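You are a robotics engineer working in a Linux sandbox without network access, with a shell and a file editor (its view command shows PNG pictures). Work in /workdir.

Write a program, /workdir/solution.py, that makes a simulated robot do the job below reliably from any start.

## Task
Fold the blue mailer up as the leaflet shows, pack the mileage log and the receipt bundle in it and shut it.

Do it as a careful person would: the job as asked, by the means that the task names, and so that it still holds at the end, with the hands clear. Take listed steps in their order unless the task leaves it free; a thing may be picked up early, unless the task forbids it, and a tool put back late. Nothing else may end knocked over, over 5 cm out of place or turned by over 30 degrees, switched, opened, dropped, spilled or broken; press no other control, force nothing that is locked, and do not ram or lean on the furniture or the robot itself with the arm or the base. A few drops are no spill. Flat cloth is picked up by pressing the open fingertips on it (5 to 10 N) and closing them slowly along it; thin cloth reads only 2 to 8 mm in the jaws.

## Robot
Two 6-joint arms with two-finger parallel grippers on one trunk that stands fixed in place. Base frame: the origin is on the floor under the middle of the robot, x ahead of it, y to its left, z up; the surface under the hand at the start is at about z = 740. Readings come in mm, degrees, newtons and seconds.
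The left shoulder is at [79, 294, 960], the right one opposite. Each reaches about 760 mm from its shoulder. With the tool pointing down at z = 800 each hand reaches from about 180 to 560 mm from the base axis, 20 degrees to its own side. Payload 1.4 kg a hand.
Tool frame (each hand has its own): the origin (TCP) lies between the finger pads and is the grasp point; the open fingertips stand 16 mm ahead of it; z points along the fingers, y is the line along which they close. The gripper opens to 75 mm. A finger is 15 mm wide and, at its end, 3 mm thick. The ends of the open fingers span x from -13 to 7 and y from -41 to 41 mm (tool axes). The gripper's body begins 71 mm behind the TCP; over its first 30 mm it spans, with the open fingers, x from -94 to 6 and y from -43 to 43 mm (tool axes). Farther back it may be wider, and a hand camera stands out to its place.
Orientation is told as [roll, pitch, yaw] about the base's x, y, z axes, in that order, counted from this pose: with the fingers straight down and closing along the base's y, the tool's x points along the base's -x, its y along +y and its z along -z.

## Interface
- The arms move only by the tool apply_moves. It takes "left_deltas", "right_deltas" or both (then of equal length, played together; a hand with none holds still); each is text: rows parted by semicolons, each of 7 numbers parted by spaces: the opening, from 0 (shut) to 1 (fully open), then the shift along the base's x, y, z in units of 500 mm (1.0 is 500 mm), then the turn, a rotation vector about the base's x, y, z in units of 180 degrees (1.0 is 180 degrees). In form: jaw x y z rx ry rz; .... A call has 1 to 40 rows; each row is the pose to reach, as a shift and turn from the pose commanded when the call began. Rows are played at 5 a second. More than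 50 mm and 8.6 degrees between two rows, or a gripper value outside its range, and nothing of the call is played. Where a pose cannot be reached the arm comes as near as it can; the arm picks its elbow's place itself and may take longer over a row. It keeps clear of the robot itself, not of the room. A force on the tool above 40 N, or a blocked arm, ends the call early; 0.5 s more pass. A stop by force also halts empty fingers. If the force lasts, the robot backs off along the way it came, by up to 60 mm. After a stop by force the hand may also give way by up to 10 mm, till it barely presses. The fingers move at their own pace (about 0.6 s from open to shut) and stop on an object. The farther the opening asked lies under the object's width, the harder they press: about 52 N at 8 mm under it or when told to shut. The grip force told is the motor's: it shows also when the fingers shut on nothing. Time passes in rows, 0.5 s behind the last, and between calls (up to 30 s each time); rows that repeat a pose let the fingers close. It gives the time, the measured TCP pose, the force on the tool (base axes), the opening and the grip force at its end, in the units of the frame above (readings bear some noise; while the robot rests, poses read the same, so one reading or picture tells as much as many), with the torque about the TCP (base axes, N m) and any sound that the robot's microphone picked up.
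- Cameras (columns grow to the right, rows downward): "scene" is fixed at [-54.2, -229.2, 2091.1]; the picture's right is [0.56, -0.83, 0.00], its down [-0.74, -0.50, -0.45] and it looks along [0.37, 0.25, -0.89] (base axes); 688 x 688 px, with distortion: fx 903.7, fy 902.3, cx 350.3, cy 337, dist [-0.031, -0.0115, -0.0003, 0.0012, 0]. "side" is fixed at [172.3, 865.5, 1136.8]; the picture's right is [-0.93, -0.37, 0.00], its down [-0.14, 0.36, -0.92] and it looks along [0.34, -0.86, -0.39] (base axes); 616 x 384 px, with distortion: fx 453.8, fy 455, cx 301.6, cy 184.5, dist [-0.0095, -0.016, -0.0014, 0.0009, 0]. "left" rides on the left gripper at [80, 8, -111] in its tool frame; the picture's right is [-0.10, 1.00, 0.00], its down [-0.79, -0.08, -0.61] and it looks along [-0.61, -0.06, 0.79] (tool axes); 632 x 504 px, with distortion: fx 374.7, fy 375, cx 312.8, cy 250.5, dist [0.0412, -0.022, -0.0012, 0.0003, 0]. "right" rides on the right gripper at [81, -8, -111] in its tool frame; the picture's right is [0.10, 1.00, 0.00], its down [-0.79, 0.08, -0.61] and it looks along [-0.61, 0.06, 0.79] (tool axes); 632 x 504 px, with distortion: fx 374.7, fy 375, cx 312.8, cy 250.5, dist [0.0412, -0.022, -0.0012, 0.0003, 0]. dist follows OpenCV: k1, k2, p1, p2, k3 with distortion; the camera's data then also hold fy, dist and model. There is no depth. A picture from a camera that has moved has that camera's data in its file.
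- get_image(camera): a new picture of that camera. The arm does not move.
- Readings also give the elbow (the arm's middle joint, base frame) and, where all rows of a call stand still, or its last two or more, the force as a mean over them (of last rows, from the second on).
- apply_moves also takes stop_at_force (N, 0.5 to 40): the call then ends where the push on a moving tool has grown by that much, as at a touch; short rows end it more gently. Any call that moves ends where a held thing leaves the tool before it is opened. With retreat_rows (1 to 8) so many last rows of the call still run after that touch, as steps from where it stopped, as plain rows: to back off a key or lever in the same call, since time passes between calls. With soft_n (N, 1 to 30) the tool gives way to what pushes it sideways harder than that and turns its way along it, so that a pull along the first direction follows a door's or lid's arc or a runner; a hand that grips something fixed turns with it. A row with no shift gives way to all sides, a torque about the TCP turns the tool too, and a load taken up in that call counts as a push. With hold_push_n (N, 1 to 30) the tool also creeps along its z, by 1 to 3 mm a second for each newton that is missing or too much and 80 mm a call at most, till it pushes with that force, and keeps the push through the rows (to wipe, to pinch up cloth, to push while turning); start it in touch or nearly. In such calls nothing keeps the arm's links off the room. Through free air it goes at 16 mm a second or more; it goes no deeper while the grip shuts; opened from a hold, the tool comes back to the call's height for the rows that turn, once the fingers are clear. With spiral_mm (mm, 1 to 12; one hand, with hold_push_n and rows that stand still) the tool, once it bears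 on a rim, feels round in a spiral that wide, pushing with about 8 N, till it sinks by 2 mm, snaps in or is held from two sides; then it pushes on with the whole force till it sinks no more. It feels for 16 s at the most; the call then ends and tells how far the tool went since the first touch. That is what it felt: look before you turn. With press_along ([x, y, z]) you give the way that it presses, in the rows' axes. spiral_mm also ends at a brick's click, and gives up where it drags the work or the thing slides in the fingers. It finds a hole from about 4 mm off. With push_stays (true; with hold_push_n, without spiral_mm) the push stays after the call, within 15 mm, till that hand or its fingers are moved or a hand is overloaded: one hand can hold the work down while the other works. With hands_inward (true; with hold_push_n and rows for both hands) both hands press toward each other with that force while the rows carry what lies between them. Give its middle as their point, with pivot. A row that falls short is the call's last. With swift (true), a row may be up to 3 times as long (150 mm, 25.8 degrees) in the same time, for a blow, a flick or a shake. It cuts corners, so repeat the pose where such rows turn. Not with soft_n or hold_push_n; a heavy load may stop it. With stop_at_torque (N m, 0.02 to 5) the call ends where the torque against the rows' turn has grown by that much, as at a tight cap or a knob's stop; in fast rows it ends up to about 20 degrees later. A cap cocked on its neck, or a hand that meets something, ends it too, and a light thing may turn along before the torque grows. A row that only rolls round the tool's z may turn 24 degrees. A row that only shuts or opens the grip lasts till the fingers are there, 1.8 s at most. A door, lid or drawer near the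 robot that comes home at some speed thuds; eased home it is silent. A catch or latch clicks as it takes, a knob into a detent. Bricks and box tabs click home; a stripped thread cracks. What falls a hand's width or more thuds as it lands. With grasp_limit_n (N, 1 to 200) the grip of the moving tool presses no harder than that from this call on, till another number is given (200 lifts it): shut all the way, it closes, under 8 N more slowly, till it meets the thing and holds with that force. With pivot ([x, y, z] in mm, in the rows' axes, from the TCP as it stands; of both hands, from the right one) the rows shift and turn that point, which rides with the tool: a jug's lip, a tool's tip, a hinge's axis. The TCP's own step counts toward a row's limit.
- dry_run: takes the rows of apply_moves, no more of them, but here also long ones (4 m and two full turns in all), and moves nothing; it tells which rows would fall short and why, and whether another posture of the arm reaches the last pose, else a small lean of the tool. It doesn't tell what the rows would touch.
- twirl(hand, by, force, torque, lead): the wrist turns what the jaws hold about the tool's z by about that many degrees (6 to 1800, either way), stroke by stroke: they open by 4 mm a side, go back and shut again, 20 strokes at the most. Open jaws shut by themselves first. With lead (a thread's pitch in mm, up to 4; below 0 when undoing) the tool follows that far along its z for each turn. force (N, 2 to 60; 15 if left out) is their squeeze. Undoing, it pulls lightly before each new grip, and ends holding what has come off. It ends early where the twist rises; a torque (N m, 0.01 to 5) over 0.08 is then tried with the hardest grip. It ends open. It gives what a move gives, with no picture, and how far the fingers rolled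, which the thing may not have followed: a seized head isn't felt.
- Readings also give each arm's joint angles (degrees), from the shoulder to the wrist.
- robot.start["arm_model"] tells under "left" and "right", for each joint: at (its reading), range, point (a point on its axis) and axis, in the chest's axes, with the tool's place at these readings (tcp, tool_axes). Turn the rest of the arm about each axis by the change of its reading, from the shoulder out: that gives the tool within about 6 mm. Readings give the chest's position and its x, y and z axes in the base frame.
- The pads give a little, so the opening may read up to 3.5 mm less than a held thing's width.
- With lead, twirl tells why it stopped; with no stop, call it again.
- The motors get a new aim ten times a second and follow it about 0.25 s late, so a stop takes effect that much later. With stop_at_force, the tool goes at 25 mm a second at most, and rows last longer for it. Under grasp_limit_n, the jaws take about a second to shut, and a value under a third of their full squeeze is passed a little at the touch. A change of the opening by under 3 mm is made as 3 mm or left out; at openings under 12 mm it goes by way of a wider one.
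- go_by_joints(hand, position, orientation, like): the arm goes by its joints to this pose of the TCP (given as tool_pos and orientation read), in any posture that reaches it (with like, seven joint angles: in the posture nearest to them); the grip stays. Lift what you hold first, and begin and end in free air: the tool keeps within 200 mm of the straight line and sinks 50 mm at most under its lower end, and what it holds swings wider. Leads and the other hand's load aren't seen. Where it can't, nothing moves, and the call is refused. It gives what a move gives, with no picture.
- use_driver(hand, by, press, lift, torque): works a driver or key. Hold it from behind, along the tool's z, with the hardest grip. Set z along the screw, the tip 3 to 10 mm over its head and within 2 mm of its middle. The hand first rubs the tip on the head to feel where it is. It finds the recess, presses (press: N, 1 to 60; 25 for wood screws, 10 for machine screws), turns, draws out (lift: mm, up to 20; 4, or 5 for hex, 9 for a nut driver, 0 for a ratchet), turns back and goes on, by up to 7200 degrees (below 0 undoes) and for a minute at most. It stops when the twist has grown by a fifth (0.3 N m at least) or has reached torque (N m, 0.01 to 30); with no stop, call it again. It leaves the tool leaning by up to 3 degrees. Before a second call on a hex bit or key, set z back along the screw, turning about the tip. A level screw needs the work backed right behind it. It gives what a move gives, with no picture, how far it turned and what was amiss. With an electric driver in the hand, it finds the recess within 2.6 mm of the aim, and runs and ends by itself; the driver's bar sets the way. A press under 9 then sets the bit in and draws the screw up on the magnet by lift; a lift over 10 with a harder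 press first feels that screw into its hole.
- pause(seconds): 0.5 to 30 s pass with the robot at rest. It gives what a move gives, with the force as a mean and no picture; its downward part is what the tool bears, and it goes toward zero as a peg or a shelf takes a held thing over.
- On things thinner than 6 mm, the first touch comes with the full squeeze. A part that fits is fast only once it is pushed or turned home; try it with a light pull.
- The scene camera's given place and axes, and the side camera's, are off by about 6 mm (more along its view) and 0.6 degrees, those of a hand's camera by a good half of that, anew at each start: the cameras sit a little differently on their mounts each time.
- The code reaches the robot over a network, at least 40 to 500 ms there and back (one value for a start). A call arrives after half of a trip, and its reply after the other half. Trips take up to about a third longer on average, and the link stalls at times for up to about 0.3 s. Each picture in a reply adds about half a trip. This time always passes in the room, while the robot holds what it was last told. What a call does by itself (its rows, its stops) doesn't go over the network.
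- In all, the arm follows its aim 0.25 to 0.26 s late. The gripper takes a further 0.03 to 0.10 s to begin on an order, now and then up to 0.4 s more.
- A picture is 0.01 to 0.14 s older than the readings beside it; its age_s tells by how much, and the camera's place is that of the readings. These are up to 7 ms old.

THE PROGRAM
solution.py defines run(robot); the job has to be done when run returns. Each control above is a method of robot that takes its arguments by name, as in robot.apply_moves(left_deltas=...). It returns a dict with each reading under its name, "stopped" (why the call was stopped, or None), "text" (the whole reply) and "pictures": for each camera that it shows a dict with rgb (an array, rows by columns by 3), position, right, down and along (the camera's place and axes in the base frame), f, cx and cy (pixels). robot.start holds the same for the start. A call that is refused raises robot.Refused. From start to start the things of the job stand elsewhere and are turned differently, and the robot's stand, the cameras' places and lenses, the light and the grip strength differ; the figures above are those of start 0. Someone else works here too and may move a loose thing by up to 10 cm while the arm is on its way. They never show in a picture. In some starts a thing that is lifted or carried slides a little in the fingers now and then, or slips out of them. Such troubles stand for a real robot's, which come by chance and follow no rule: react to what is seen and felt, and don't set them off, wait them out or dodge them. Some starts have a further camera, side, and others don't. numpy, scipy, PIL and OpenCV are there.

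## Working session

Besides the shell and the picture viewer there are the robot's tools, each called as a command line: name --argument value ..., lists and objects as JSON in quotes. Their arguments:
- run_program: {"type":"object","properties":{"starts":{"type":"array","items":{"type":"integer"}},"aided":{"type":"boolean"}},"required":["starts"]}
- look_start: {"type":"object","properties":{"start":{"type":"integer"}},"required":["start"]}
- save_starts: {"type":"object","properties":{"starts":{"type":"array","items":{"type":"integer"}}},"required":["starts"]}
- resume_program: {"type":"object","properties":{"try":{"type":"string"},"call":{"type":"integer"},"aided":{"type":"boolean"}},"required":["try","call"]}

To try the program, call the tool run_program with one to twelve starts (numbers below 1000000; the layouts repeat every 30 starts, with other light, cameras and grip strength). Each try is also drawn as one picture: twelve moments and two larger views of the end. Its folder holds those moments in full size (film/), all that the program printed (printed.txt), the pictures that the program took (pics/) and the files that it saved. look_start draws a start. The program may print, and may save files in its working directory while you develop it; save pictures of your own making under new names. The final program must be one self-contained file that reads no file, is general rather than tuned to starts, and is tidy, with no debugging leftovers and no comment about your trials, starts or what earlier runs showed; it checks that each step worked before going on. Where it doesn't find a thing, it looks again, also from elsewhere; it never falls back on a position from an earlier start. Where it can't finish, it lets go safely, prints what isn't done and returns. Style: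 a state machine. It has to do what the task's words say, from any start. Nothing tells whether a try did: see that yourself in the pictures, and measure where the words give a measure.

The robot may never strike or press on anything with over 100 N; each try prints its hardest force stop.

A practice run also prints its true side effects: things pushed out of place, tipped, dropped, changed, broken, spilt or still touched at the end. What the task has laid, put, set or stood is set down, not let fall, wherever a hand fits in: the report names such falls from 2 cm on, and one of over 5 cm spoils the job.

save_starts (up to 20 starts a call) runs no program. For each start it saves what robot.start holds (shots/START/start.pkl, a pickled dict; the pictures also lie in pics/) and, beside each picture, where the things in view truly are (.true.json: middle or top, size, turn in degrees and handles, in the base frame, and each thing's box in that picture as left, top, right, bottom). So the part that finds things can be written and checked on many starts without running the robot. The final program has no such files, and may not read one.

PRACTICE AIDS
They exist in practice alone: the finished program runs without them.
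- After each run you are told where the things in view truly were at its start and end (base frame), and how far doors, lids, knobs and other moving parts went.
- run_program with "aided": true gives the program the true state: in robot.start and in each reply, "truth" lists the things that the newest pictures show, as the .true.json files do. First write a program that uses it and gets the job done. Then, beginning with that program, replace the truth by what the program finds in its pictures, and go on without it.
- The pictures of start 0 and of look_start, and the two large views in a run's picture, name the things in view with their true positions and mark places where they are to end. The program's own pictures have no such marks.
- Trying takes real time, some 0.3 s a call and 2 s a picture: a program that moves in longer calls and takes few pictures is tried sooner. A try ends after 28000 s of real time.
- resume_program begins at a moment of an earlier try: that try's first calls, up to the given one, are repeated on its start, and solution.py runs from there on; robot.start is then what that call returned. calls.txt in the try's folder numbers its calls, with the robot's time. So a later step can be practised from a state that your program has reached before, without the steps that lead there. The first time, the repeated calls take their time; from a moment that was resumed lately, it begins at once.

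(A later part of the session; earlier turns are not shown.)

```bash
cd /workdir; cat src/d_rig.py; cat src/f_machine.py
```

```text
# ---------------------------------------------------------------- the robot

FULL_WIDTH = 75.0
# pose: where the tool truly is to be; width: the opening in mm; loads: pairs of a force that it exerts and where.
Way = namedtuple('Way', 'pose width loads', defaults=(None, ()))
# What the motors are told.
Order = namedtuple('Order', 'pose width joints')


def rows_between(a, b, step, turn):
    count = max(1, math.ceil(max(np.max(np.divide(apart(a[hand].pose, b[hand].pose), [step, turn])) for hand in a) - 1e-6))
    return [{hand: Order(between(a[hand].pose, b[hand].pose, s), *(u + s * (v - u) for u, v in zip(a[hand][1:], b[hand][1:])))
             for hand in a} for s in np.arange(1, count + 1) / count]


def row_text(start, order):
    shift, turn = order.pose[:3, 3] - start.pose[:3, 3], rotvec(order.pose[:3, :3] @ start.pose[:3, :3].T)
    return ' '.join(f'{v:.6f}' for v in (np.clip(order.width / FULL_WIDTH, 0, 1), *shift / 500, *turn / 180))


def aim(place, z, x=None, y=None, at=TIP):
    """Tool pose with its point `at` on a place, pointing along z, its x or y as near as can be to the one given."""
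    z = unit(z)
    y = unit(np.cross(z, x if y is None else np.cross(y, z)))
    R = np.array([np.cross(y, z), y, z]).T
    return frame(R, np.asarray(place, float) - R @ at)


def lean(tilt, toward, camera):
    """A hand with the fingers down and its camera toward one heading, then tilted toward another."""
    upright = aim([0, 0, 0], -EZ, x=[cos(camera), sin(camera), 0])[:3, :3]
    return rot(tilt * np.array([-sin(toward), cos(toward), 0])) @ upright


def pad(finger, width):
    """The end of one finger's pad in the tool's frame."""
    return TIP + [0, finger * width / 2, 0]


def shifted(way, by):
    return way._replace(pose=frame(p=by) @ way.pose, loads=())


def raised(way, height):
    return shifted(way, height * EZ)


def drawn_back(way, length):
    return shifted(way, -length * way.pose[:3, 2])


def pressing(way, force):
    return way._replace(loads=[(np.asarray(force, float), TIP)])


def thrusting(way, force):
    return pressing(way, force * way.pose[:3, 2])


def grid(*ranges, step=20):
    axes = [np.linspace(a, b, 1 + math.ceil((b - a) / step)) for a, b in ranges]
    return np.stack(np.meshgrid(*axes), -1).reshape(-1, len(ranges))


TRUNK = np.vstack([grid((160, 160), (-440, 440), (790, 850)), grid((60, 160), (-440, 440), (850, 850))])


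@functools.cache
def hand_planes(width):
    return [np.unique(ConvexHull(hull).equations.round(4), axis=0) for hull in hand_hulls(width)]


@functools.cache
def hand_points(width):
    return np.vstack([a + (b - a) * s for hull in hand_hulls(width) for a in hull for b in hull
                      for s in (0, 0.25, 0.5)]).round()[::2]


@functools.cache
def finger_points(width):
    return np.vstack([np.linspace(a, b, 50) for hull in hand_hulls(width)[:2] for a, b in itertools.combinations(hull, 2)])


def hand_gap(pose, width, points):
    """How far a hand stays from a cloud of points."""
    local = put(inv(pose), points)
    local = local[np.abs(local - [0, 0, -90]).max(1) < 190]
    return min((local @ planes[:, :3].T + planes[:, 3]).max(1).min(initial=90) for planes in hand_planes(round(width)))


class Rig:
    """Moves the hands to true poses and keeps the belief up to date."""

    def __init__(self, robot):
        self.robot, self.reading = robot, robot.start
        chest = np.array(robot.start['chest position'], float).round()
        self.arms = {hand: Arm(robot.start['arm_model'][hand], chest) for hand in HANDS}
        self.belief = Belief(self.arms)
        self.holder = None  # the hand that grips the mailer
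        self.hold = None  # the method that gave it its hold
        self.held = None  # where the mailer is in that hand, unless it stands on the table
        self.load = None  # what the right hand has picked up to pack
        self.room = np.zeros((0, 3))  # points of what stands behind the work
        self.clicks, self.clicks_before, self.put_in = 0, {}, set()
        self.told = {hand: Order(self.read_pose(hand), FULL_WIDTH, self.joints(hand)) for hand in HANDS}
        self.goal = {hand: Way(self.tool(hand), FULL_WIDTH) for hand in HANDS}
        self.astray = set(HANDS)  # hands whose commanded pose is only roughly known

    def listen(self, reply):
        self.clicks += sum(line.count('click') for line in reply['text'].splitlines() if line.startswith('heard'))
        return reply

    def read_pose(self, hand):
        return frame(from_rpy(self.reading[hand + '_orientation']), self.reading[hand + '_tool_pos'])

    def joints(self, hand):
        return self.arms[hand].solve(self.read_pose(hand), np.array(self.reading[hand + '_joint angles'])[JOINTS])[0]

    def width(self, hand):
        return self.reading[hand + '_width']

    def tool(self, hand):
        return self.belief.tool(hand, self.joints(hand))

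    def order_for(self, hand, way, last):
        """What to command so that the soft arm comes to lie as the way asks."""
        q, error = self.belief.joints_for(hand, way.pose, last.joints)
        if error > 2 or self.arms[hand].spare(q) < 1:
            raise Trouble(f'the {hand} hand cannot reach {way.pose[:3, 3].round()}')
        q = q + sum(self.arms[hand].give(q, force, at) for force, at in way.loads)
        return Order(self.arms[hand].forward(q), last.width if way.width is None else way.width, q)

    def halfway(self, hand, a, b):
        """Midway between two orders, turned the way round that the wrist allows."""
        q = (a.joints + b.joints) / 2
        return Order(frame(self.arms[hand].forward(q)[:3, :3], (a.pose[:3, 3] + b.pose[:3, 3]) / 2), (a.width + b.width) / 2, q)

    def move(self, step=12, turn=5, hold=0, **paths):
        """Takes one hand or both through lists of ways, by at most `step` mm and `turn` degrees a row."""
        orders = [{hand: self.told[hand] for hand in paths}]
        for i in range(max(map(len, paths.values()))):
            last = orders[-1]
            order = {hand: self.order_for(hand, ways[min(i, len(ways) - 1)], last[hand]) for hand, ways in paths.items()}
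            if max(np.abs(order[hand].joints - last[hand].joints).max() for hand in paths) > 90:
                orders.append({hand: self.halfway(hand, last[hand], order[hand]) for hand in paths})
            orders.append(order)
        for hand, ways in paths.items():
            self.goal[hand] = ways[-1]._replace(width=orders[-1][hand].width)
        rows = [row for a, b in zip(orders, orders[1:]) for row in rows_between(a, b, step, turn)] + orders[-1:] * hold
        hitches = 0
        while rows:
            played, why = self.play(rows[:40])
            rows = rows[played:]
            if why:
                hitches += 1
                trouble = self.trouble_with(why, paths, hitches)
                if trouble:
                    self.goal.update({hand: Way(self.tool(hand), self.told[hand].width) for hand in paths})
                    raise trouble
                for hand in set(HANDS) - set(paths):
                    if self.goal[hand].loads:
                        self.move(**{hand: [self.goal[hand]]})
                rows = rows_between({hand: self.told[hand] for hand in paths}, rows[0], 12, 5) + rows[1:]

    def trouble_with(self, why, moving, hitches):
        """Nothing is amiss if card slid out of fingers that only push it, or if the resting hand felt a jolt."""
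        named = re.search(r'\((\w+) hand\)', why)
        hand, slipped = named and named[1], 'left the tool' in why
        if slipped and self.load and hand == 'right':
            self.load = None
            return Trouble('the load slipped out of the fingers')
        if slipped and hand == self.holder:
            self.carry_with(None)
            return Lost('the mailer slipped out of the fingers')
        if hitches > 8 or not slipped and hand in (None, *moving):
            return Trouble(f'a move was cut short: {why}')

    def play(self, rows):
        """One call. Returns how many rows are done and why it stopped, if it did."""
        rest = {hand: self.measured(hand) for hand in HANDS}
        self.reading = self.listen(self.robot.apply_moves(**{
            hand + '_deltas': ';'.join(row_text(self.told[hand], row[hand]) for row in rows) for hand in rows[0]}))
        self.told.update(rows[-1])
        if self.held is not None:
            self.belief.put_root(self.tool(self.holder) @ self.held)
        why, done = self.reading['stopped'], len(rows)
        if why:
            # A stop sets the aim of both hands to where they are.
            row = re.search(r'row (\d+)', why)
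            done = min(done, int(row[1]) if row else 1) - 1
            self.told.update({hand: self.measured(hand)._replace(width=rows[done][hand].width) if hand in rows[0]
                              else rest[hand] for hand in HANDS})
            self.astray = set(HANDS)
        elif 'out of reach' in self.reading['text']:
            # A row that falls short is the call's last.
            short = re.findall(r'row (\d+):.*short by ([\d.]+) mm and ([\d.]+) deg', self.reading['text'])
            done, *miss = np.array(short or [(done, 99, 99)], float).max(0).astype(int)
            self.told.update({hand: order._replace(joints=self.joints(hand)) for hand, order in rows[done - 1].items()})
            self.astray |= set(rows[0])
            why = None if max(miss) < 6 else 'out of reach'
        return done, why

    def measured(self, hand):
        return Order(self.read_pose(hand), self.told[hand].width, self.joints(hand))

    def reaches(self, hand, way, spare=3):
        q, error = self.belief.joints_for(hand, way.pose, self.told[hand].joints)
        return error < 0.5 and self.arms[hand].spare(q) > spare and hand_gap(self.arms[hand].forward(q), way.width or 0, TRUNK) > 25

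    def arm_points(self, hand, q):
        """Points along the forearm and the wrist."""
        joints = self.arms[hand].chain(q + self.belief.x[Belief.OFFSETS[hand]])[1]
        return np.vstack([np.linspace(joints[2], joints[3], 7), joints[4:]])

    def arm_hulls(self, hand):
        joints = self.arms[hand].chain(self.joints(hand) + self.belief.x[Belief.OFFSETS[hand]])[1]
        ball = unit([v for v in itertools.product((-1, 0, 1), repeat=3) if any(v)])
        return [np.vstack([a + 45 * ball, b + 45 * ball]) for a, b in zip(joints, joints[1:])]

    def route_gap(self, hand, route, width, things):
        """The least room that hand and arm have on the way, leaving out where it begins and ends."""
        other = OTHER[hand]
        beside = put(self.tool(other), hand_points(round(self.told[other].width)))
        other_arm, gaps = self.arm_points(other, self.told[other].joints), []
        for q in route:
            pose, arm = self.belief.tool(hand, q), self.arm_points(hand, q)
            gaps.append(min(hand_gap(pose, width, things), hand_gap(self.arms[hand].forward(q), width, TRUNK) - 16,
                            hand_gap(pose, width, beside) - 14, hand_gap(pose, width, other_arm) - 55,
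                            put(pose, hand_points(round(width)))[:, 2].min() - TABLE,
                            cdist(arm, things).min() - 45, cdist(arm, beside).min() - 55, cdist(arm, other_arm).min() - 100))
        return np.min(np.array(gaps) - np.minimum(0, np.minimum(gaps[0], gaps[-1]) - 16))

    def card(self):
        return put(self.belief.mailer(), card_points(self.belief.angles()))

    def route(self, hand, way):
        """Ways through the air that take an empty hand there, round whatever is in between."""
        here = self.goal[hand]._replace(loads=())
        way = way._replace(width=here.width if way.width is None else way.width, loads=())
        things = np.vstack([self.card(), self.room])
        outward = [0, SIDE[hand], 0.6]
        detours = [lambda w: w, lambda w: drawn_back(w, 70), lambda w: raised(w, 90),
                   lambda w: shifted(drawn_back(w, 40), np.multiply(outward, 100)), lambda w: raised(drawn_back(w, 70), 130)]
        pairs = sorted(itertools.product(range(len(detours)), repeat=2), key=sum)
        best = (-np.inf, None)
        for stops in ([[detours[a](here), detours[b](way)] for a, b in pairs]
                      + [[detours[a](here), self.parked(hand), detours[b](way)] for a, b in pairs]):
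            route = [self.told[hand].joints]
            try:
                for stop in stops + [way]:
                    q = self.order_for(hand, stop, Order(None, 0, route[-1])).joints
                    route += list(np.linspace(route[-1], q, 1 + math.ceil(np.abs(q - route[-1]).max() / 5 - 0.01))[1:])
            except Trouble:
                continue
            gap = self.route_gap(hand, route, max(here.width, way.width), things)
            if gap > best[0]:
                best = (gap, route)
            if gap > 14:
                break
        return [Way(self.belief.tool(hand, q), way.width) for q in best[1][1:]] + [way] if best[0] > 0 else []

    def go(self, hand, way):
        route = self.route(hand, way)
        if not route:
            raise Trouble(f'the {hand} hand finds no clear way to {way.pose[:3, 3].round()}')
        self.move(step=40, turn=8, **{hand: route})

    def go_any(self, hand, ways):
        """Goes to the first of the ways that can be reached."""
        for way in ways:
            if self.reaches(hand, way) and self.route(hand, way):
                return self.go(hand, way)
        raise Trouble(f'the {hand} hand finds no clear way to {ways[0].pose[:3, 3].round()}')

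    def parked(self, hand):
        return Way(frame(lean(0, 0, 180 + SIDE[hand] * 30), [270, SIDE[hand] * 430, 950]))

    def park(self, *hands):
        for hand in hands:
            self.go(hand, self.parked(hand))
            if hand in self.astray:
                pose, _, q = self.told[hand]
                self.reading = self.robot.go_by_joints(hand=hand, position=pose[:3, 3].tolist(), orientation=to_rpy(pose),
                                                       like=np.insert(q, 2, 0).tolist())
                self.astray.discard(hand)

    def at(self, place, R, width=None, point=TIP):
        """A way given in the mailer's frame."""
        return Way(self.belief.mailer() @ frame(R, np.asarray(place, float) - R @ point), width)

    def against(self, name, angle, spot, R, gap=0, angles=None):
        """The way in which shut fingers, turned as R in the mailer's frame, push a panel to an angle from outside.
        The spot is a point of the panel as it lies flat."""
        panel = unfolded({**self.belief.angles(), **(angles or {}), name: angle})[name]
        pose = frame(R, put(panel, [*spot, 0]) - R @ TIP)
        points = put(inv(panel) @ pose, finger_points(0))
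        points = points[(panel_at(points) == NAMES.index(name)) & (points[:, 2] < 30)]
        first = points[points[:, 2].argmax()]
        pose = self.belief.mailer() @ frame(p=-panel[:3, 2] * (first[2] + gap)) @ pose
        lever = (first - PANELS[name].hinge) @ PANELS[name].out
        force = self.belief.mailer()[:3, :3] @ panel[:3, 2] * crease_moment(name, angle) / lever
        return Way(pose, 0, [] if gap else [(force, TIP)])

    def carry(self, *poses, **pace):
        """Takes the held mailer through poses."""
        self.move(**pace, **{self.holder: [Way(pose @ inv(self.held)) for pose in poses]})

    def look(self, camera, guesses=(), reach=25):
        self.belief, seen = self.belief.after(self.picture(camera), reach, guesses)
        if seen.fails():
            raise Lost(f'the {camera} camera does not show the mailer where it should be')
        if self.held is not None:
            self.carry_with(self.holder)
        return seen

    def measure(self, camera, name, *angles):
        """Looks how far a crease is folded, with some angles in mind."""
        self.look(camera, [(name, angle) for angle in angles])

    def wait(self, seconds):
        self.reading = self.listen(self.robot.pause(seconds=seconds))

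    def grip(self, hand, width):
        self.move(hold=3, **{hand: [self.goal[hand]._replace(width=width)]})

    def pinch(self, hand, least=1):
        self.grip(hand, 0)
        if self.width(hand) < least:
            raise Lost(f'the {hand} fingers have shut on nothing')

    def relax(self, hand):
        self.move(hold=1, **{hand: [self.goal[hand]._replace(loads=())]})

    def carry_with(self, hand, panel=None):
        self.belief.hang_from(panel or self.belief.root)
        self.holder, self.held = hand, inv(self.tool(hand)) @ self.belief.root_pose() if hand else None

    def picture(self, camera):
        picture = Picture(camera, self.listen(self.robot.get_image(camera=camera))['pictures'][camera])
        if camera in HANDS:
            picture.mount = inv(self.read_pose(camera)) @ picture.pose
            picture.joints, picture.width = self.joints(camera), self.width(camera)
        back = inv(self.belief.camera(picture))
        for hand in HANDS:
            hulls = hand_hulls(self.width(hand))[:3 if hand == camera else None]
            picture.hide([put(back @ self.tool(hand), hull) for hull in hulls], 15 if camera in HANDS else 7)
        picture.hide([put(back, TRUNK)], 21 if camera in HANDS else 3)
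        if camera == 'scene':
            picture.hide([put(back, hull) for hand in HANDS for hull in self.arm_hulls(hand)], 3)
        return picture


# ---------------------------------------------------------------- the state machine

Step = namedtuple('Step', 'name hold work args', defaults=((),))
PLAN = [
    Step('fold up the back wall', Holding.hold_base, Folding.fold_back_wall),
    Step('fold up the front wall', Holding.hold_base, Folding.fold_front_wall),
    Step('turn in the left ears', Holding.hold_front_wall, Folding.fold_ears, ['left']),
    Step('raise the left side', Holding.hold_front_wall, Folding.raise_strip, ['left']),
    Step('right the back wall', Holding.hold_front_wall, Folding.right_back_wall),
    Step('lock the left side', Holding.hold_front_wall, Folding.lock_wall, ['left']),
    Step('turn in the right ears', Holding.hold_left_wall, Folding.fold_ears, ['right']),
    Step('raise the right side', Holding.hold_left_wall, Folding.raise_strip, ['right']),
    Step('lock the right side', Holding.hold_left_wall, Folding.lock_wall, ['right']),
    Step('pack the mileage log', Holding.stand_to_pack, Packing.pack, [ITEMS[0], 0]),
    Step('pack the receipt bundle', Holding.stand_to_pack, Packing.pack, [ITEMS[1], THICK]),
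    Step('fold the right wing', Holding.hold_lid, Shutting.fold_wing, ['right']),
    Step('fold the tuck flap', Holding.hold_lid, Shutting.fold_tuck),
    Step('fold the left wing', Holding.hold_front, Shutting.fold_wing, ['left']),
    Step('shut the lid', Holding.stand_to_shut, Shutting.shut_lid)]
TRIES = 5


class Job(Shutting):
    """Each state returns the next one. A trouble leads to back_off, to release or, after too many, to give_up."""

    def __init__(self, robot):
        super().__init__(robot)
        self.plan, self.troubles, self.calibrated = list(PLAN), 0, False

    def run(self, state=None):
        state = state or self.begin
        while state:
            try:
                state = state()
            except (Trouble, self.robot.Refused) as trouble:
                state = self.react(state, trouble)

    def react(self, state, trouble):
        print(f'Trouble in trying to {self.plan[0].name}: {trouble}')
        self.troubles += 1
        if self.troubles >= TRIES:
            return self.give_up
        return self.back_off if state == self.work and self.hold and not isinstance(trouble, Lost) else self.release

    def begin(self):
        self.move(step=40, turn=8, **{hand: [self.parked(hand)._replace(width=FULL_WIDTH)] for hand in HANDS})
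        return self.search

    def search(self):
        if not self.calibrated:
            self.belief = Belief(self.arms)
        self.find_mailer()
        self.park(*HANDS)
        if not self.calibrated:
            self.calibrate()
            self.calibrated = True
        if self.plan[0].work == Folding.fold_front_wall and self.belief.angle('front wall') > 35:
            self.plan.pop(0)
        return self.take_hold

    def take_hold(self):
        hold = self.plan[0].hold
        if hold != self.hold:
            self.hold = None
            hold(self)
            self.hold = hold
        return self.work

    def work(self):
        step = self.plan[0]
        if not step.work(self, *step.args):
            raise Trouble('the check fails')
        self.plan.pop(0)
        self.troubles = 0
        return self.take_hold if self.plan else self.finish

    def back_off(self):
        """The working hand gets clear, the holding one stays."""
        for hand in HANDS:
            if hand != self.holder:
                self.withdraw(hand)
        return self.take_hold

    def clear_hands(self):
        self.hold = None
        for hand in sorted(HANDS, key=lambda hand: hand == self.holder):
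            with contextlib.suppress(Trouble, self.robot.Refused):
                if hand == self.holder:
                    self.lay_down()
            with contextlib.suppress(Trouble, self.robot.Refused):
                self.withdraw(hand)
        self.carry_with(None)
        if self.belief.angle('front wall') > 35 and self.belief.angle('left inner wall') < 80:
            self.belief.expect('front wall', 66, 8)

    def release(self):
        self.clear_hands()
        return self.search

    def give_up(self):
        self.clear_hands()
        print('Not done:', ', '.join(step.name for step in self.plan))

    def finish(self):
        print('The mailer is folded, packed and shut.')


def run(robot):
    Job(robot).run()
```

```bash
cd /workdir; sed -n 1,420p src/e_steps.py
```

```text
# ---------------------------------------------------------------- finding and holding the mailer

SURVEY = {'left': [(330, 140, 1080), (300, 320, 1060), (330, -20, 1060)],
          'right': [(300, -240, 1000), (440, -240, 1000), (370, -120, 1000), (370, -370, 1000), (270, -80, 1000)]}
# Where the mailer is put for each part of the work, so that both arms reach it and it is clear of the tray.
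HANDOVER = frame(rot(EZ * 55) @ rot(EY * 6), [365, 130, 950])
ALOFT = frame(rot(EZ * 86) @ rot(EY * -5) @ rot(EX * 62), [395, 25, 1155])
EAR_PLACE = {'left': flat(372, 238, 10), 'right': flat(363, 254, -21)}
ROLL_PLACE = {'left': flat(370, 238, 4), 'right': flat(365, 150, 0)}
STRIP_OFFER = {'left': flat(360, 110, 12, TABLE + 90) @ about(-48 * EY, EX * 20),
               'right': flat(360, 190, -8, TABLE + 60) @ about(80 * EY, EX * -20)}
PACKING_PLACE = flat(343, 134, -3)
SHUTTING_PLACE = flat(395, 138, 9)
# The right hand on the base, and on the front wall as that lies flat; the hands at the sides of the lid as that lies flat.
FROM_FRONT = aim([0, 0, 0], EX, x=-EY)[:3, :3]
FRONT_GRIP = aim([-WALL_X - 16, -48, CARD / 2], [cos(30), sin(30), 0], x=-EY)
FROM_SIDE = {'left': aim([0, 0, 0], [-sin(38), -cos(38), 0], x=EX)[:3, :3],
             'right': aim([0, 0, 0], [-sin(22), cos(22), 0], x=-EX)[:3, :3]}


def folded(name, angle):
    return unfolded({name: angle})[name]


class Holding(Rig):
    def viewpoints(self, hand):
        """The scene camera, and then a hand's camera from one place after another."""
        yield 'scene'
        for place in SURVEY[hand]:
            way = Way(frame(lean(0, 0, 180), place), FULL_WIDTH)
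            if self.reaches(hand, way) and self.route(hand, way):
                self.go(hand, way)
                yield hand

    def find_mailer(self):
        for camera in self.viewpoints('left'):
            picture, belief = self.picture(camera), self.belief.copy()
            pose = flat(350, 100, 0)
            for reach in (400, 60):
                pose = find_outline(picture, belief.camera(picture), belief.angles(), pose[:3, 3], reach)
            belief.lay_mailer(8, 3, pose)
            belief, seen = belief.after(picture, 8 if camera == 'scene' else 25)
            if seen.met > max(25, 0.55 * seen.due):
                self.belief = belief
                return
        raise Trouble('the mailer is nowhere to be seen')

    def calibrate(self):
        """Learns where hands and cameras truly are, from views of the flat blank."""
        behind = grid((-40, 560), (0, 280))
        leaflet = max(self.card()[:, 0].max() + 10, 480)
        self.room = np.c_[leaflet + 0.65 * behind[:, 1], behind + [0, TABLE]]
        base = self.belief.mailer()
        over = flat(np.clip(base[0, 3], 300, 360), base[1, 3], heading(base[:3, 0]) / 2)
        for hand, s in SIDE.items():
            views = 0
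            for place, z, x in (((10, s * 20, 170), (0, -s * 0.15, -1), (-0.3, s, 0)),
                                ((30, s * 70, 110), (0.1, -s * 0.1, -1), (-1, s * 0.3, 0)),
                                ((-10, s * 30, 90), (0, -s * 0.5, -1), (0, s, 0))):
                self.go_any(hand, [Way(over @ aim(np.add(place, [0, s * 60 * k, 0]), np.add(z, [0.4 * k, -s * k, 0]), x=x))
                                   for k in (0, 0.2, 0.4, 0.6, 0.8, 1)])
                picture = self.picture(hand)
                self.belief.see_fingertips(picture)
                belief, seen = self.belief.first_fit(picture)
                if seen.share() > 0.65:
                    self.belief, views = belief, views + 1
            self.park(hand)
            if views < 2:
                raise Lost(f'the {hand} camera does not show the blank where it should be')
        if self.belief.fit(self.picture('scene'), 4).share() < 0.75:
            raise Lost('the blank has been moved')

    def tip_on_mailer(self, hand, point=TIP):
        return put(inv(self.belief.mailer()) @ self.tool(hand), point)

    def lid(self):
        return self.belief.mailer() @ unfolded(self.belief.angles())['lid']

    def held_at(self, place, front=90):
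        """The way of the hand that carries the mailer, with the base at a place."""
        return Way(place @ unfolded({'front wall': front})[self.belief.root] @ inv(self.held))

    def press_down(self):
        """The hand that has put the mailer on the table keeps it there."""
        way = self.goal[self.holder]
        if self.holder == 'left':
            self.grip('left', 16)
            self.grip('left', 0)
        self.move(hold=1, **{self.holder: [pressing(way, -8 * EZ)]})
        self.belief.expect('front wall', 89, 1.5)
        self.belief.lay_mailer(4, 2)
        self.held = None

    def shift(self, place, panel='base'):
        self.relax(self.holder)
        self.carry_with(self.holder, panel)
        self.move(**{self.holder: [self.held_at(pose) for pose in
                                   (frame(p=8 * EZ) @ self.belief.mailer(), frame(p=8 * EZ) @ place, place)]})

    def let_go(self, hand, width=30):
        self.relax(hand)
        self.grip(hand, max(width, self.told[hand].width))
        if self.holder == hand:
            self.carry_with(None)
            self.belief.lay_mailer(3, 2)
        self.move(step=12, **{hand: [drawn_back(self.goal[hand], 70)]})

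    def take_by_slot(self):
        """Puts the left fingertips into a tab's slot and spreads them."""
        def clear(R):
            return hand_gap(self.at([0, SLOT_Y, -5], R).pose, 0, TRUNK) > 25

        def tap(y):
            way = self.at([-1, y, CARD + 1.3], R, 0)
            self.move(step=6, hold=1, left=[raised(way, 7), way, pressing(way, -5 * EZ)])
            return self.tip_on_mailer('left')[2]

        R = next(filter(clear, (lean(tilt, 0, 180) for tilt in range(10, 40))), lean(40, 0, 180))
        self.go('left', self.at([0, SLOT_Y, 28], R, 0))
        self.belief.lay_mailer(2, 1)
        self.look('scene')
        self.look('left')
        level = tap(68)
        for off in (0, 1, -1, 2, -2, 3, -3, 4, -4, 5, -5):
            if tap(SLOT_Y + 1 + off) < level - 1.6:
                # The push has to go on growing while the fingers spread, or the arm lets it off.
                self.move(hold=1, left=[pressing(self.goal['left'], -13 * EZ)])
                self.move(hold=4, left=[pressing(self.goal['left']._replace(width=12), -14 * EZ)])
                if self.width('left') > 4:
                    raise Trouble('the fingertips slid out of the slot')
                return self.carry_with('left')
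        raise Trouble('the fingertips do not find the slot')

    def lift_blank(self):
        """Draws the blank out from under the trunk with its far end raised, clear of the leaflet."""
        start, near = self.belief.mailer(), self.card()[:, 0].min()
        out = max(0, 188 - near)
        tilt = 9 + out / 9

        def tipped(angle, ahead, height):
            return frame(p=[ahead, 0, height]) @ about([near, 0, TABLE], -angle * EY) @ start

        self.carry(tipped(0, 0, 6), tipped(tilt / 2, out / 4, 16), tipped(tilt, out, 20), step=8)
        self.carry(tipped(tilt, out, 60), tipped(5, 205 - near, 150), HANDOVER, step=15, turn=4)

    def pinch_base(self):
        self.belief.loosen(Belief.PLACE, [2, 2, 2, 2, 2, 1])
        self.look('left')
        self.move(step=30, right=[self.at([-130, -30, 25], FROM_FRONT, 50), self.at([-120, 0, CARD / 2], FROM_FRONT, 50)])
        self.move(hold=1, right=[self.at([x, 0, CARD / 2], FROM_FRONT, 24) for x in (-50, -26)])
        self.pinch('right')
        self.carry_with('right')

    def leave_slot(self):
        """The fingertips are wedged in the slot: rocking pries them out."""
        way = self.goal['left']
        for angle in (16, 24, 32, 40):
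            self.move(step=6, hold=1, left=[raised(way._replace(pose=way.pose @ about(TIP, EX * angle)), angle / 2.4)])
            if self.width('left') > 5:
                return self.move(left=[drawn_back(self.goal['left'], 30)])
        raise Trouble('the fingertips stay in the slot')

    def pinch_lid(self):
        """The left fingers reach across the wing onto the lid."""
        grip = frame(FROM_SIDE['left'], [138, 50, CARD / 2] - FROM_SIDE['left'] @ TIP)
        self.go('left', drawn_back(Way(self.lid() @ grip, 36), 95))
        self.look('scene')
        self.look('left')
        self.move(step=10, hold=1, left=[Way(self.lid() @ grip)])
        self.pinch('left')
        self.carry_with('left', 'lid')

    def pinch_front(self):
        """The right fingers reach down the front wall of the finished tray."""
        R = lean(15, -90, -90)
        self.go('right', self.at([-56, -62, 85], R, 36))
        self.look('scene')
        self.look('right')
        self.move(step=10, hold=1, right=[self.at([-55, -52, 50], R), self.at([-53, -45, 24], R), self.at([-WALL_X, -42, 11], R, 20)])
        self.pinch('right')
        self.carry_with('right', 'base')

    def astride(self, hand, height, width, tilt=27):
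        """The fingers astride a side wall."""
        return self.at([-16 - 0.6 * (27 - tilt) + 0.3 * max(0, 25 - height), SIDE[hand] * EAR_Y, height], lean(tilt, 180, 180), width)

    # The holds that the steps ask for.

    def hold_base(self):
        """The right hand holds the base in the air, from the front. It stands ready, for the slot's hold doesn't last."""
        self.go('right', Way(HANDOVER @ frame(FROM_FRONT, [-146, -170, 140]), 50))
        if self.belief.angle('back wall') < 25:
            self.take_by_slot()
            self.lift_blank()
            self.pinch_base()
            self.leave_slot()
        else:
            self.pinch_lid()
            self.carry_with('left', 'base')
            self.carry(frame(p=40 * EZ) @ self.belief.mailer(), HANDOVER, step=15, turn=4)
            self.pinch_base()
            self.let_go('left')

    def hold_front_wall(self):
        """The right hand holds the loose front wall upright, with the base on the table."""
        def way(width):
            return Way(self.belief.mailer() @ folded('front wall', self.belief.angle('front wall')) @ FRONT_GRIP, width)

        if not self.holder:
            self.go('right', drawn_back(way(40), 75))
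            self.measure('right', 'front wall', 50, 65, 80)
            self.move(step=10, hold=1, right=[way(30)])
            self.pinch('right')
            self.carry_with('right', 'front wall')
            self.shift(EAR_PLACE['left'], 'front wall')
        else:
            self.move(step=15, turn=4, right=[self.held_at(frame(p=height * EZ) @ EAR_PLACE['left'], front)
                                              for height, front in ((130, 56), (55, 56), (10, 78), (0, 90))])
        self.press_down()
        self.look('scene')

    def hold_left_wall(self):
        """The left hand holds the finished left wall, with the base on the table."""
        self.go('left', self.astride('left', 85, 34, 19))
        self.look('left')
        self.move(hold=1, left=[self.astride('left', 70, 34, 19), self.astride('left', 25, 34, 19)])
        self.pinch('left', 4)
        relieved = self.holder
        self.carry_with('left', 'base')
        if relieved:
            self.let_go('right', 24)
            self.park('right')
        self.shift(EAR_PLACE['right'])
        self.press_down()
        self.look('scene')

    def stand_at(self, place):
        self.park(*(hand for hand in HANDS if hand != self.holder))
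        if np.any(np.greater(apart(self.belief.mailer(), place), (16, 7))):
            if not self.holder:
                self.pinch_front()
            self.shift(place)
        if self.holder:
            self.let_go(self.holder)
            self.park(*HANDS)
        self.look('scene')

    def stand_to_pack(self):
        self.stand_at(PACKING_PLACE)

    def stand_to_shut(self):
        self.stand_at(SHUTTING_PLACE)

    def hold_lid(self):
        self.stand_to_pack()
        self.pinch_lid()
        self.move(left=[pressing(self.goal['left'], -3 * EZ)])

    def hold_front(self):
        self.stand_to_pack()
        self.pinch_front()
        self.move(hold=1, right=[pressing(self.goal['right'], -8 * EZ)])

    # Getting clear after a trouble.

    def withdraw(self, hand):
        """Takes a hand out of whatever it is at, and parks it."""
        if hand == 'right' and self.load:
            self.put_back()
        with contextlib.suppress(Trouble):
            if hand_gap(self.tool(hand), self.width(hand), self.card()) < 20 or hand == self.holder:
                self.let_go(hand, 20)
        self.park(hand)

    def put_back(self):
        item, picked = self.load
        self.move(step=20, right=[raised(self.goal['right'], max(0, picked.pose[2, 3] + 100 - self.goal['right'].pose[2, 3])),
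                                  raised(picked, 100)])
        self.move(step=8, hold=1, right=[picked])
        self.grip('right', item.breadth + 14)
        self.load = None
        self.move(right=[raised(self.goal['right'], 70)])

    def lay_down(self):
        """Brings the carried mailer as near to the table as the hand can take it."""
        hand, front = self.holder, self.belief.angle('front wall')
        self.carry_with(hand, 'base')
        here = self.belief.mailer()
        if here[2, 3] > TABLE + 12:
            place = flat(330, 130, 55 if front < 25 else 0)
            ways = [self.held_at(frame(p=height * EZ) @ place) for height in range(200 if front < 25 else 60, -1, -10)]
            self.move(step=15, turn=4, **{hand: [self.goal[hand]] + list(itertools.takewhile(
                lambda way: self.reaches(hand, way) and put(way.pose, hand_points(0))[:, 2].min() > TABLE - 1, ways))})
        if hand == 'left' and self.told['left'].width > self.width('left') + 5:
            self.leave_slot()


# ---------------------------------------------------------------- folding the walls

SETTING_TIME = 5  # seconds for which a crease is held, so that it keeps its fold
# How a hand leans at an ear at three fold angles; where it pushes, up the wall and out; how far it folds the ear.
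EAR_PUSHES = {
    ('left', 'back'): ({-36: (52, 125, 230), 60: (56, 139, 205), 155: (64, 143, 195)}, (28, 33), 151),
    ('left', 'front'): ({0: (47, 103, 120), 60: (43, 107, 124), 155: (49, 85, 83)}, (-26, 31), 148),
    ('right', 'back'): ({-36: (67, -86, 1), 60: (46, -105, -53), 155: (44, -129, -85)}, (27, 32), 153),
    ('right', 'front'): ({0: (33, -70, -84), 60: (42, -87, -94), 155: (40, -89, -84)}, (-27, 32), 148)}


def front_wall_pose(angle):
    """Where the front wall is held while the base is turned up against it by this angle."""
    s = angle / 135
    return frame(rot(EZ * (44 + 22 * s)) @ rot(EY * (30 - 8 * s)) @ rot(EX * (33 + 16 * s)), [425, 40, 975])


class Folding(Holding):
    """A crease springs back by two fifths, so each is folded well past its place. The steps return whether they worked."""

    def present(self, pose):
        self.park('left')
        self.carry(pose, step=15, turn=4)
        self.belief.loosen(Belief.PLACE, [3, 3, 3, 2, 2, 2])

    def round_back_crease(self, place, angle, gap=0):
        """One fingertip folds the back wall while the other comes to lie under the base, till the jaws squeeze both."""
        along, inward = fold_axes('back wall', angle)
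        slope = np.interp(angle, [0, 110], [47, 12])
        upper = [WALL_X, 20, CARD / 2] + 44 * along - (CARD / 2 + gap) * inward
        width = (upper[2] + np.interp(angle, [0, 90, 125, 138], [25, 14, 10, 0])) / cos(slope)
        push = place[:3, :3] @ inward * np.interp(angle, [0, 15, 130, 145], [0, 6, 6, 3]) * (gap == 0)
        pose = place @ aim(upper, [-cos(slope), 0, sin(slope)], x=-EY, at=pad(1, width))
        return (Way(pose, width, [(push, pad(1, width))]),
                self.goal['right']._replace(loads=[(-push, put(self.held, upper))]))

    def turn_back_wall(self, place, angles, gap=0):
        """Returns the place to aim at next, which makes up for how far the arms gave way."""
        left, right = zip(*[self.round_back_crease(place, angle, gap) for angle in angles])
        self.move(left=left, right=right, step=12, turn=6, hold=1)
        lag = put(self.belief.mailer() @ inv(place) @ left[-1].pose, TIP) - put(self.tool('left'), TIP)
        return frame(p=0.7 * lag) @ place

    def fold_back_wall(self):
        self.present(ALOFT)
        self.look('scene')
        self.go('left', drawn_back(self.round_back_crease(self.belief.mailer(), 0, 14)[0], 45))
        self.look('left')
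        place = start = self.belief.mailer()
        self.turn_back_wall(place, (0,), 14)
        for angles in ((0, 15, 30), (45, 60), (75, 90), (105, 115), (130,), (138,), (148,)):
            place = self.turn_back_wall(place, angles)
            self.belief.expect('back wall', 0.6 * angles[-1], 8)
        for _ in range(2):
            lever = WALL_X - self.tip_on_mailer('left', pad(1, self.width('left')))[0]
            self.grip('left', 2 + lever * 0.5)
        self.wait(SETTING_TIME)
        self.turn_back_wall(place, (140, 125), 1)
        self.turn_back_wall(start, (110, 95, 85), 8)
        self.belief.expect('back wall', 87, 6)
        for hand in HANDS:
            self.belief.expect(hand + ' back ear', -28, 8)
        self.move(left=[drawn_back(self.goal['left'], 70)])
        self.present(front_wall_pose(0))
        self.measure('scene', 'back wall', 75, 60, 45, 25, 5)
        return self.belief.angle('back wall') > 65

    def strip_way(self, hand, outer, place=None, y=133, width=0, slant=20):
        """A hand that pinches the side strip from its end."""
        s, place = SIDE[hand], self.belief.mailer() if place is None else place
        grip = aim([-16, s * y, CARD / 2], [sin(slant), -s * cos(slant), 0], x=-EX)
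        return Way(place @ folded(hand + ' outer wall', outer) @ grip, width)

    def turn_front_wall(self, angles, strip):
        self.move(step=12, turn=5, right=[Way(front_wall_pose(a) @ inv(self.held)) for a in angles],
                  left=[Way(front_wall_pose(a) @ inv(folded('front wall', a)) @ strip) for a in angles])
        self.belief.expect('front wall', angles[-1], 5)

    def fold_front_wall(self):
        """The left hand takes the blank by its strip, the right one moves to the front wall, and they fold it between them."""
        self.present(front_wall_pose(0))
        self.look('scene')
        self.go('left', self.strip_way('left', 0, y=230, width=50, slant=0))
        self.look('left')
        self.move(step=10, hold=1, left=[self.strip_way('left', 0, y=y, width=width, slant=0) for y, width in ((185, 50), (135, 26))])
        self.pinch('left')
        self.hold = None
        self.carry_with('left')
        self.grip('right', 16)
        self.move(step=8, hold=1, right=[Way(self.belief.mailer() @ folded('front wall', self.belief.angle('front wall')) @ FRONT_GRIP)])
        self.pinch('right')
        self.carry_with('right', 'front wall')
        strip = inv(self.belief.mailer()) @ self.goal['left'].pose
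        self.turn_front_wall((10, 30, 50, 70, 90, 106), strip)
        self.wait(SETTING_TIME)
        self.turn_front_wall((80, 56), strip)
        self.belief.expect('back wall', 78, 6)
        self.grip('left', 30)
        self.move(step=15, left=[drawn_back(self.goal['left'], 90)])
        self.park('left')
        self.belief.loosen(Belief.PLACE, [3, 3, 3, 2, 2, 2])
        self.measure('scene', 'front wall', 45, 30, 10)
        return self.belief.angle('front wall') > 35

    def ear_way(self, hand, wall, angle, gap=0):
        leans, (up, out), _ = EAR_PUSHES[hand, wall]
        spot = [up + math.copysign(WALL_X, up), SIDE[hand] * (EAR_Y + out)]
        return self.against(f'{hand} {wall} ear', angle, spot, lean(*blend(leans, angle)), gap)

    def fold_ear(self, hand, wall):
        name = f'{hand} {wall} ear'
        self.go(hand, drawn_back(self.ear_way(hand, wall, self.belief.angle(name), 10), 35))
        self.look(hand)
        start = self.belief.angle(name)
        self.move(step=8, **{hand: [self.ear_way(hand, wall, start, 10)]
                             + [self.ear_way(hand, wall, a) for a in np.linspace(start, EAR_PUSHES[hand, wall][2], 11)]})
        self.wait(SETTING_TIME)
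        self.move(step=8, **{hand: [self.ear_way(hand, wall, 120), raised(self.ear_way(hand, wall, 85), 5),
                                    raised(self.ear_way(hand, wall, 85), 50)]})
        self.belief.expect(name, 92, 5)
        self.look(hand, [(name, 70), (name, 45), (name, start), ('back wall', self.belief.angle('back wall') - 8)])
```

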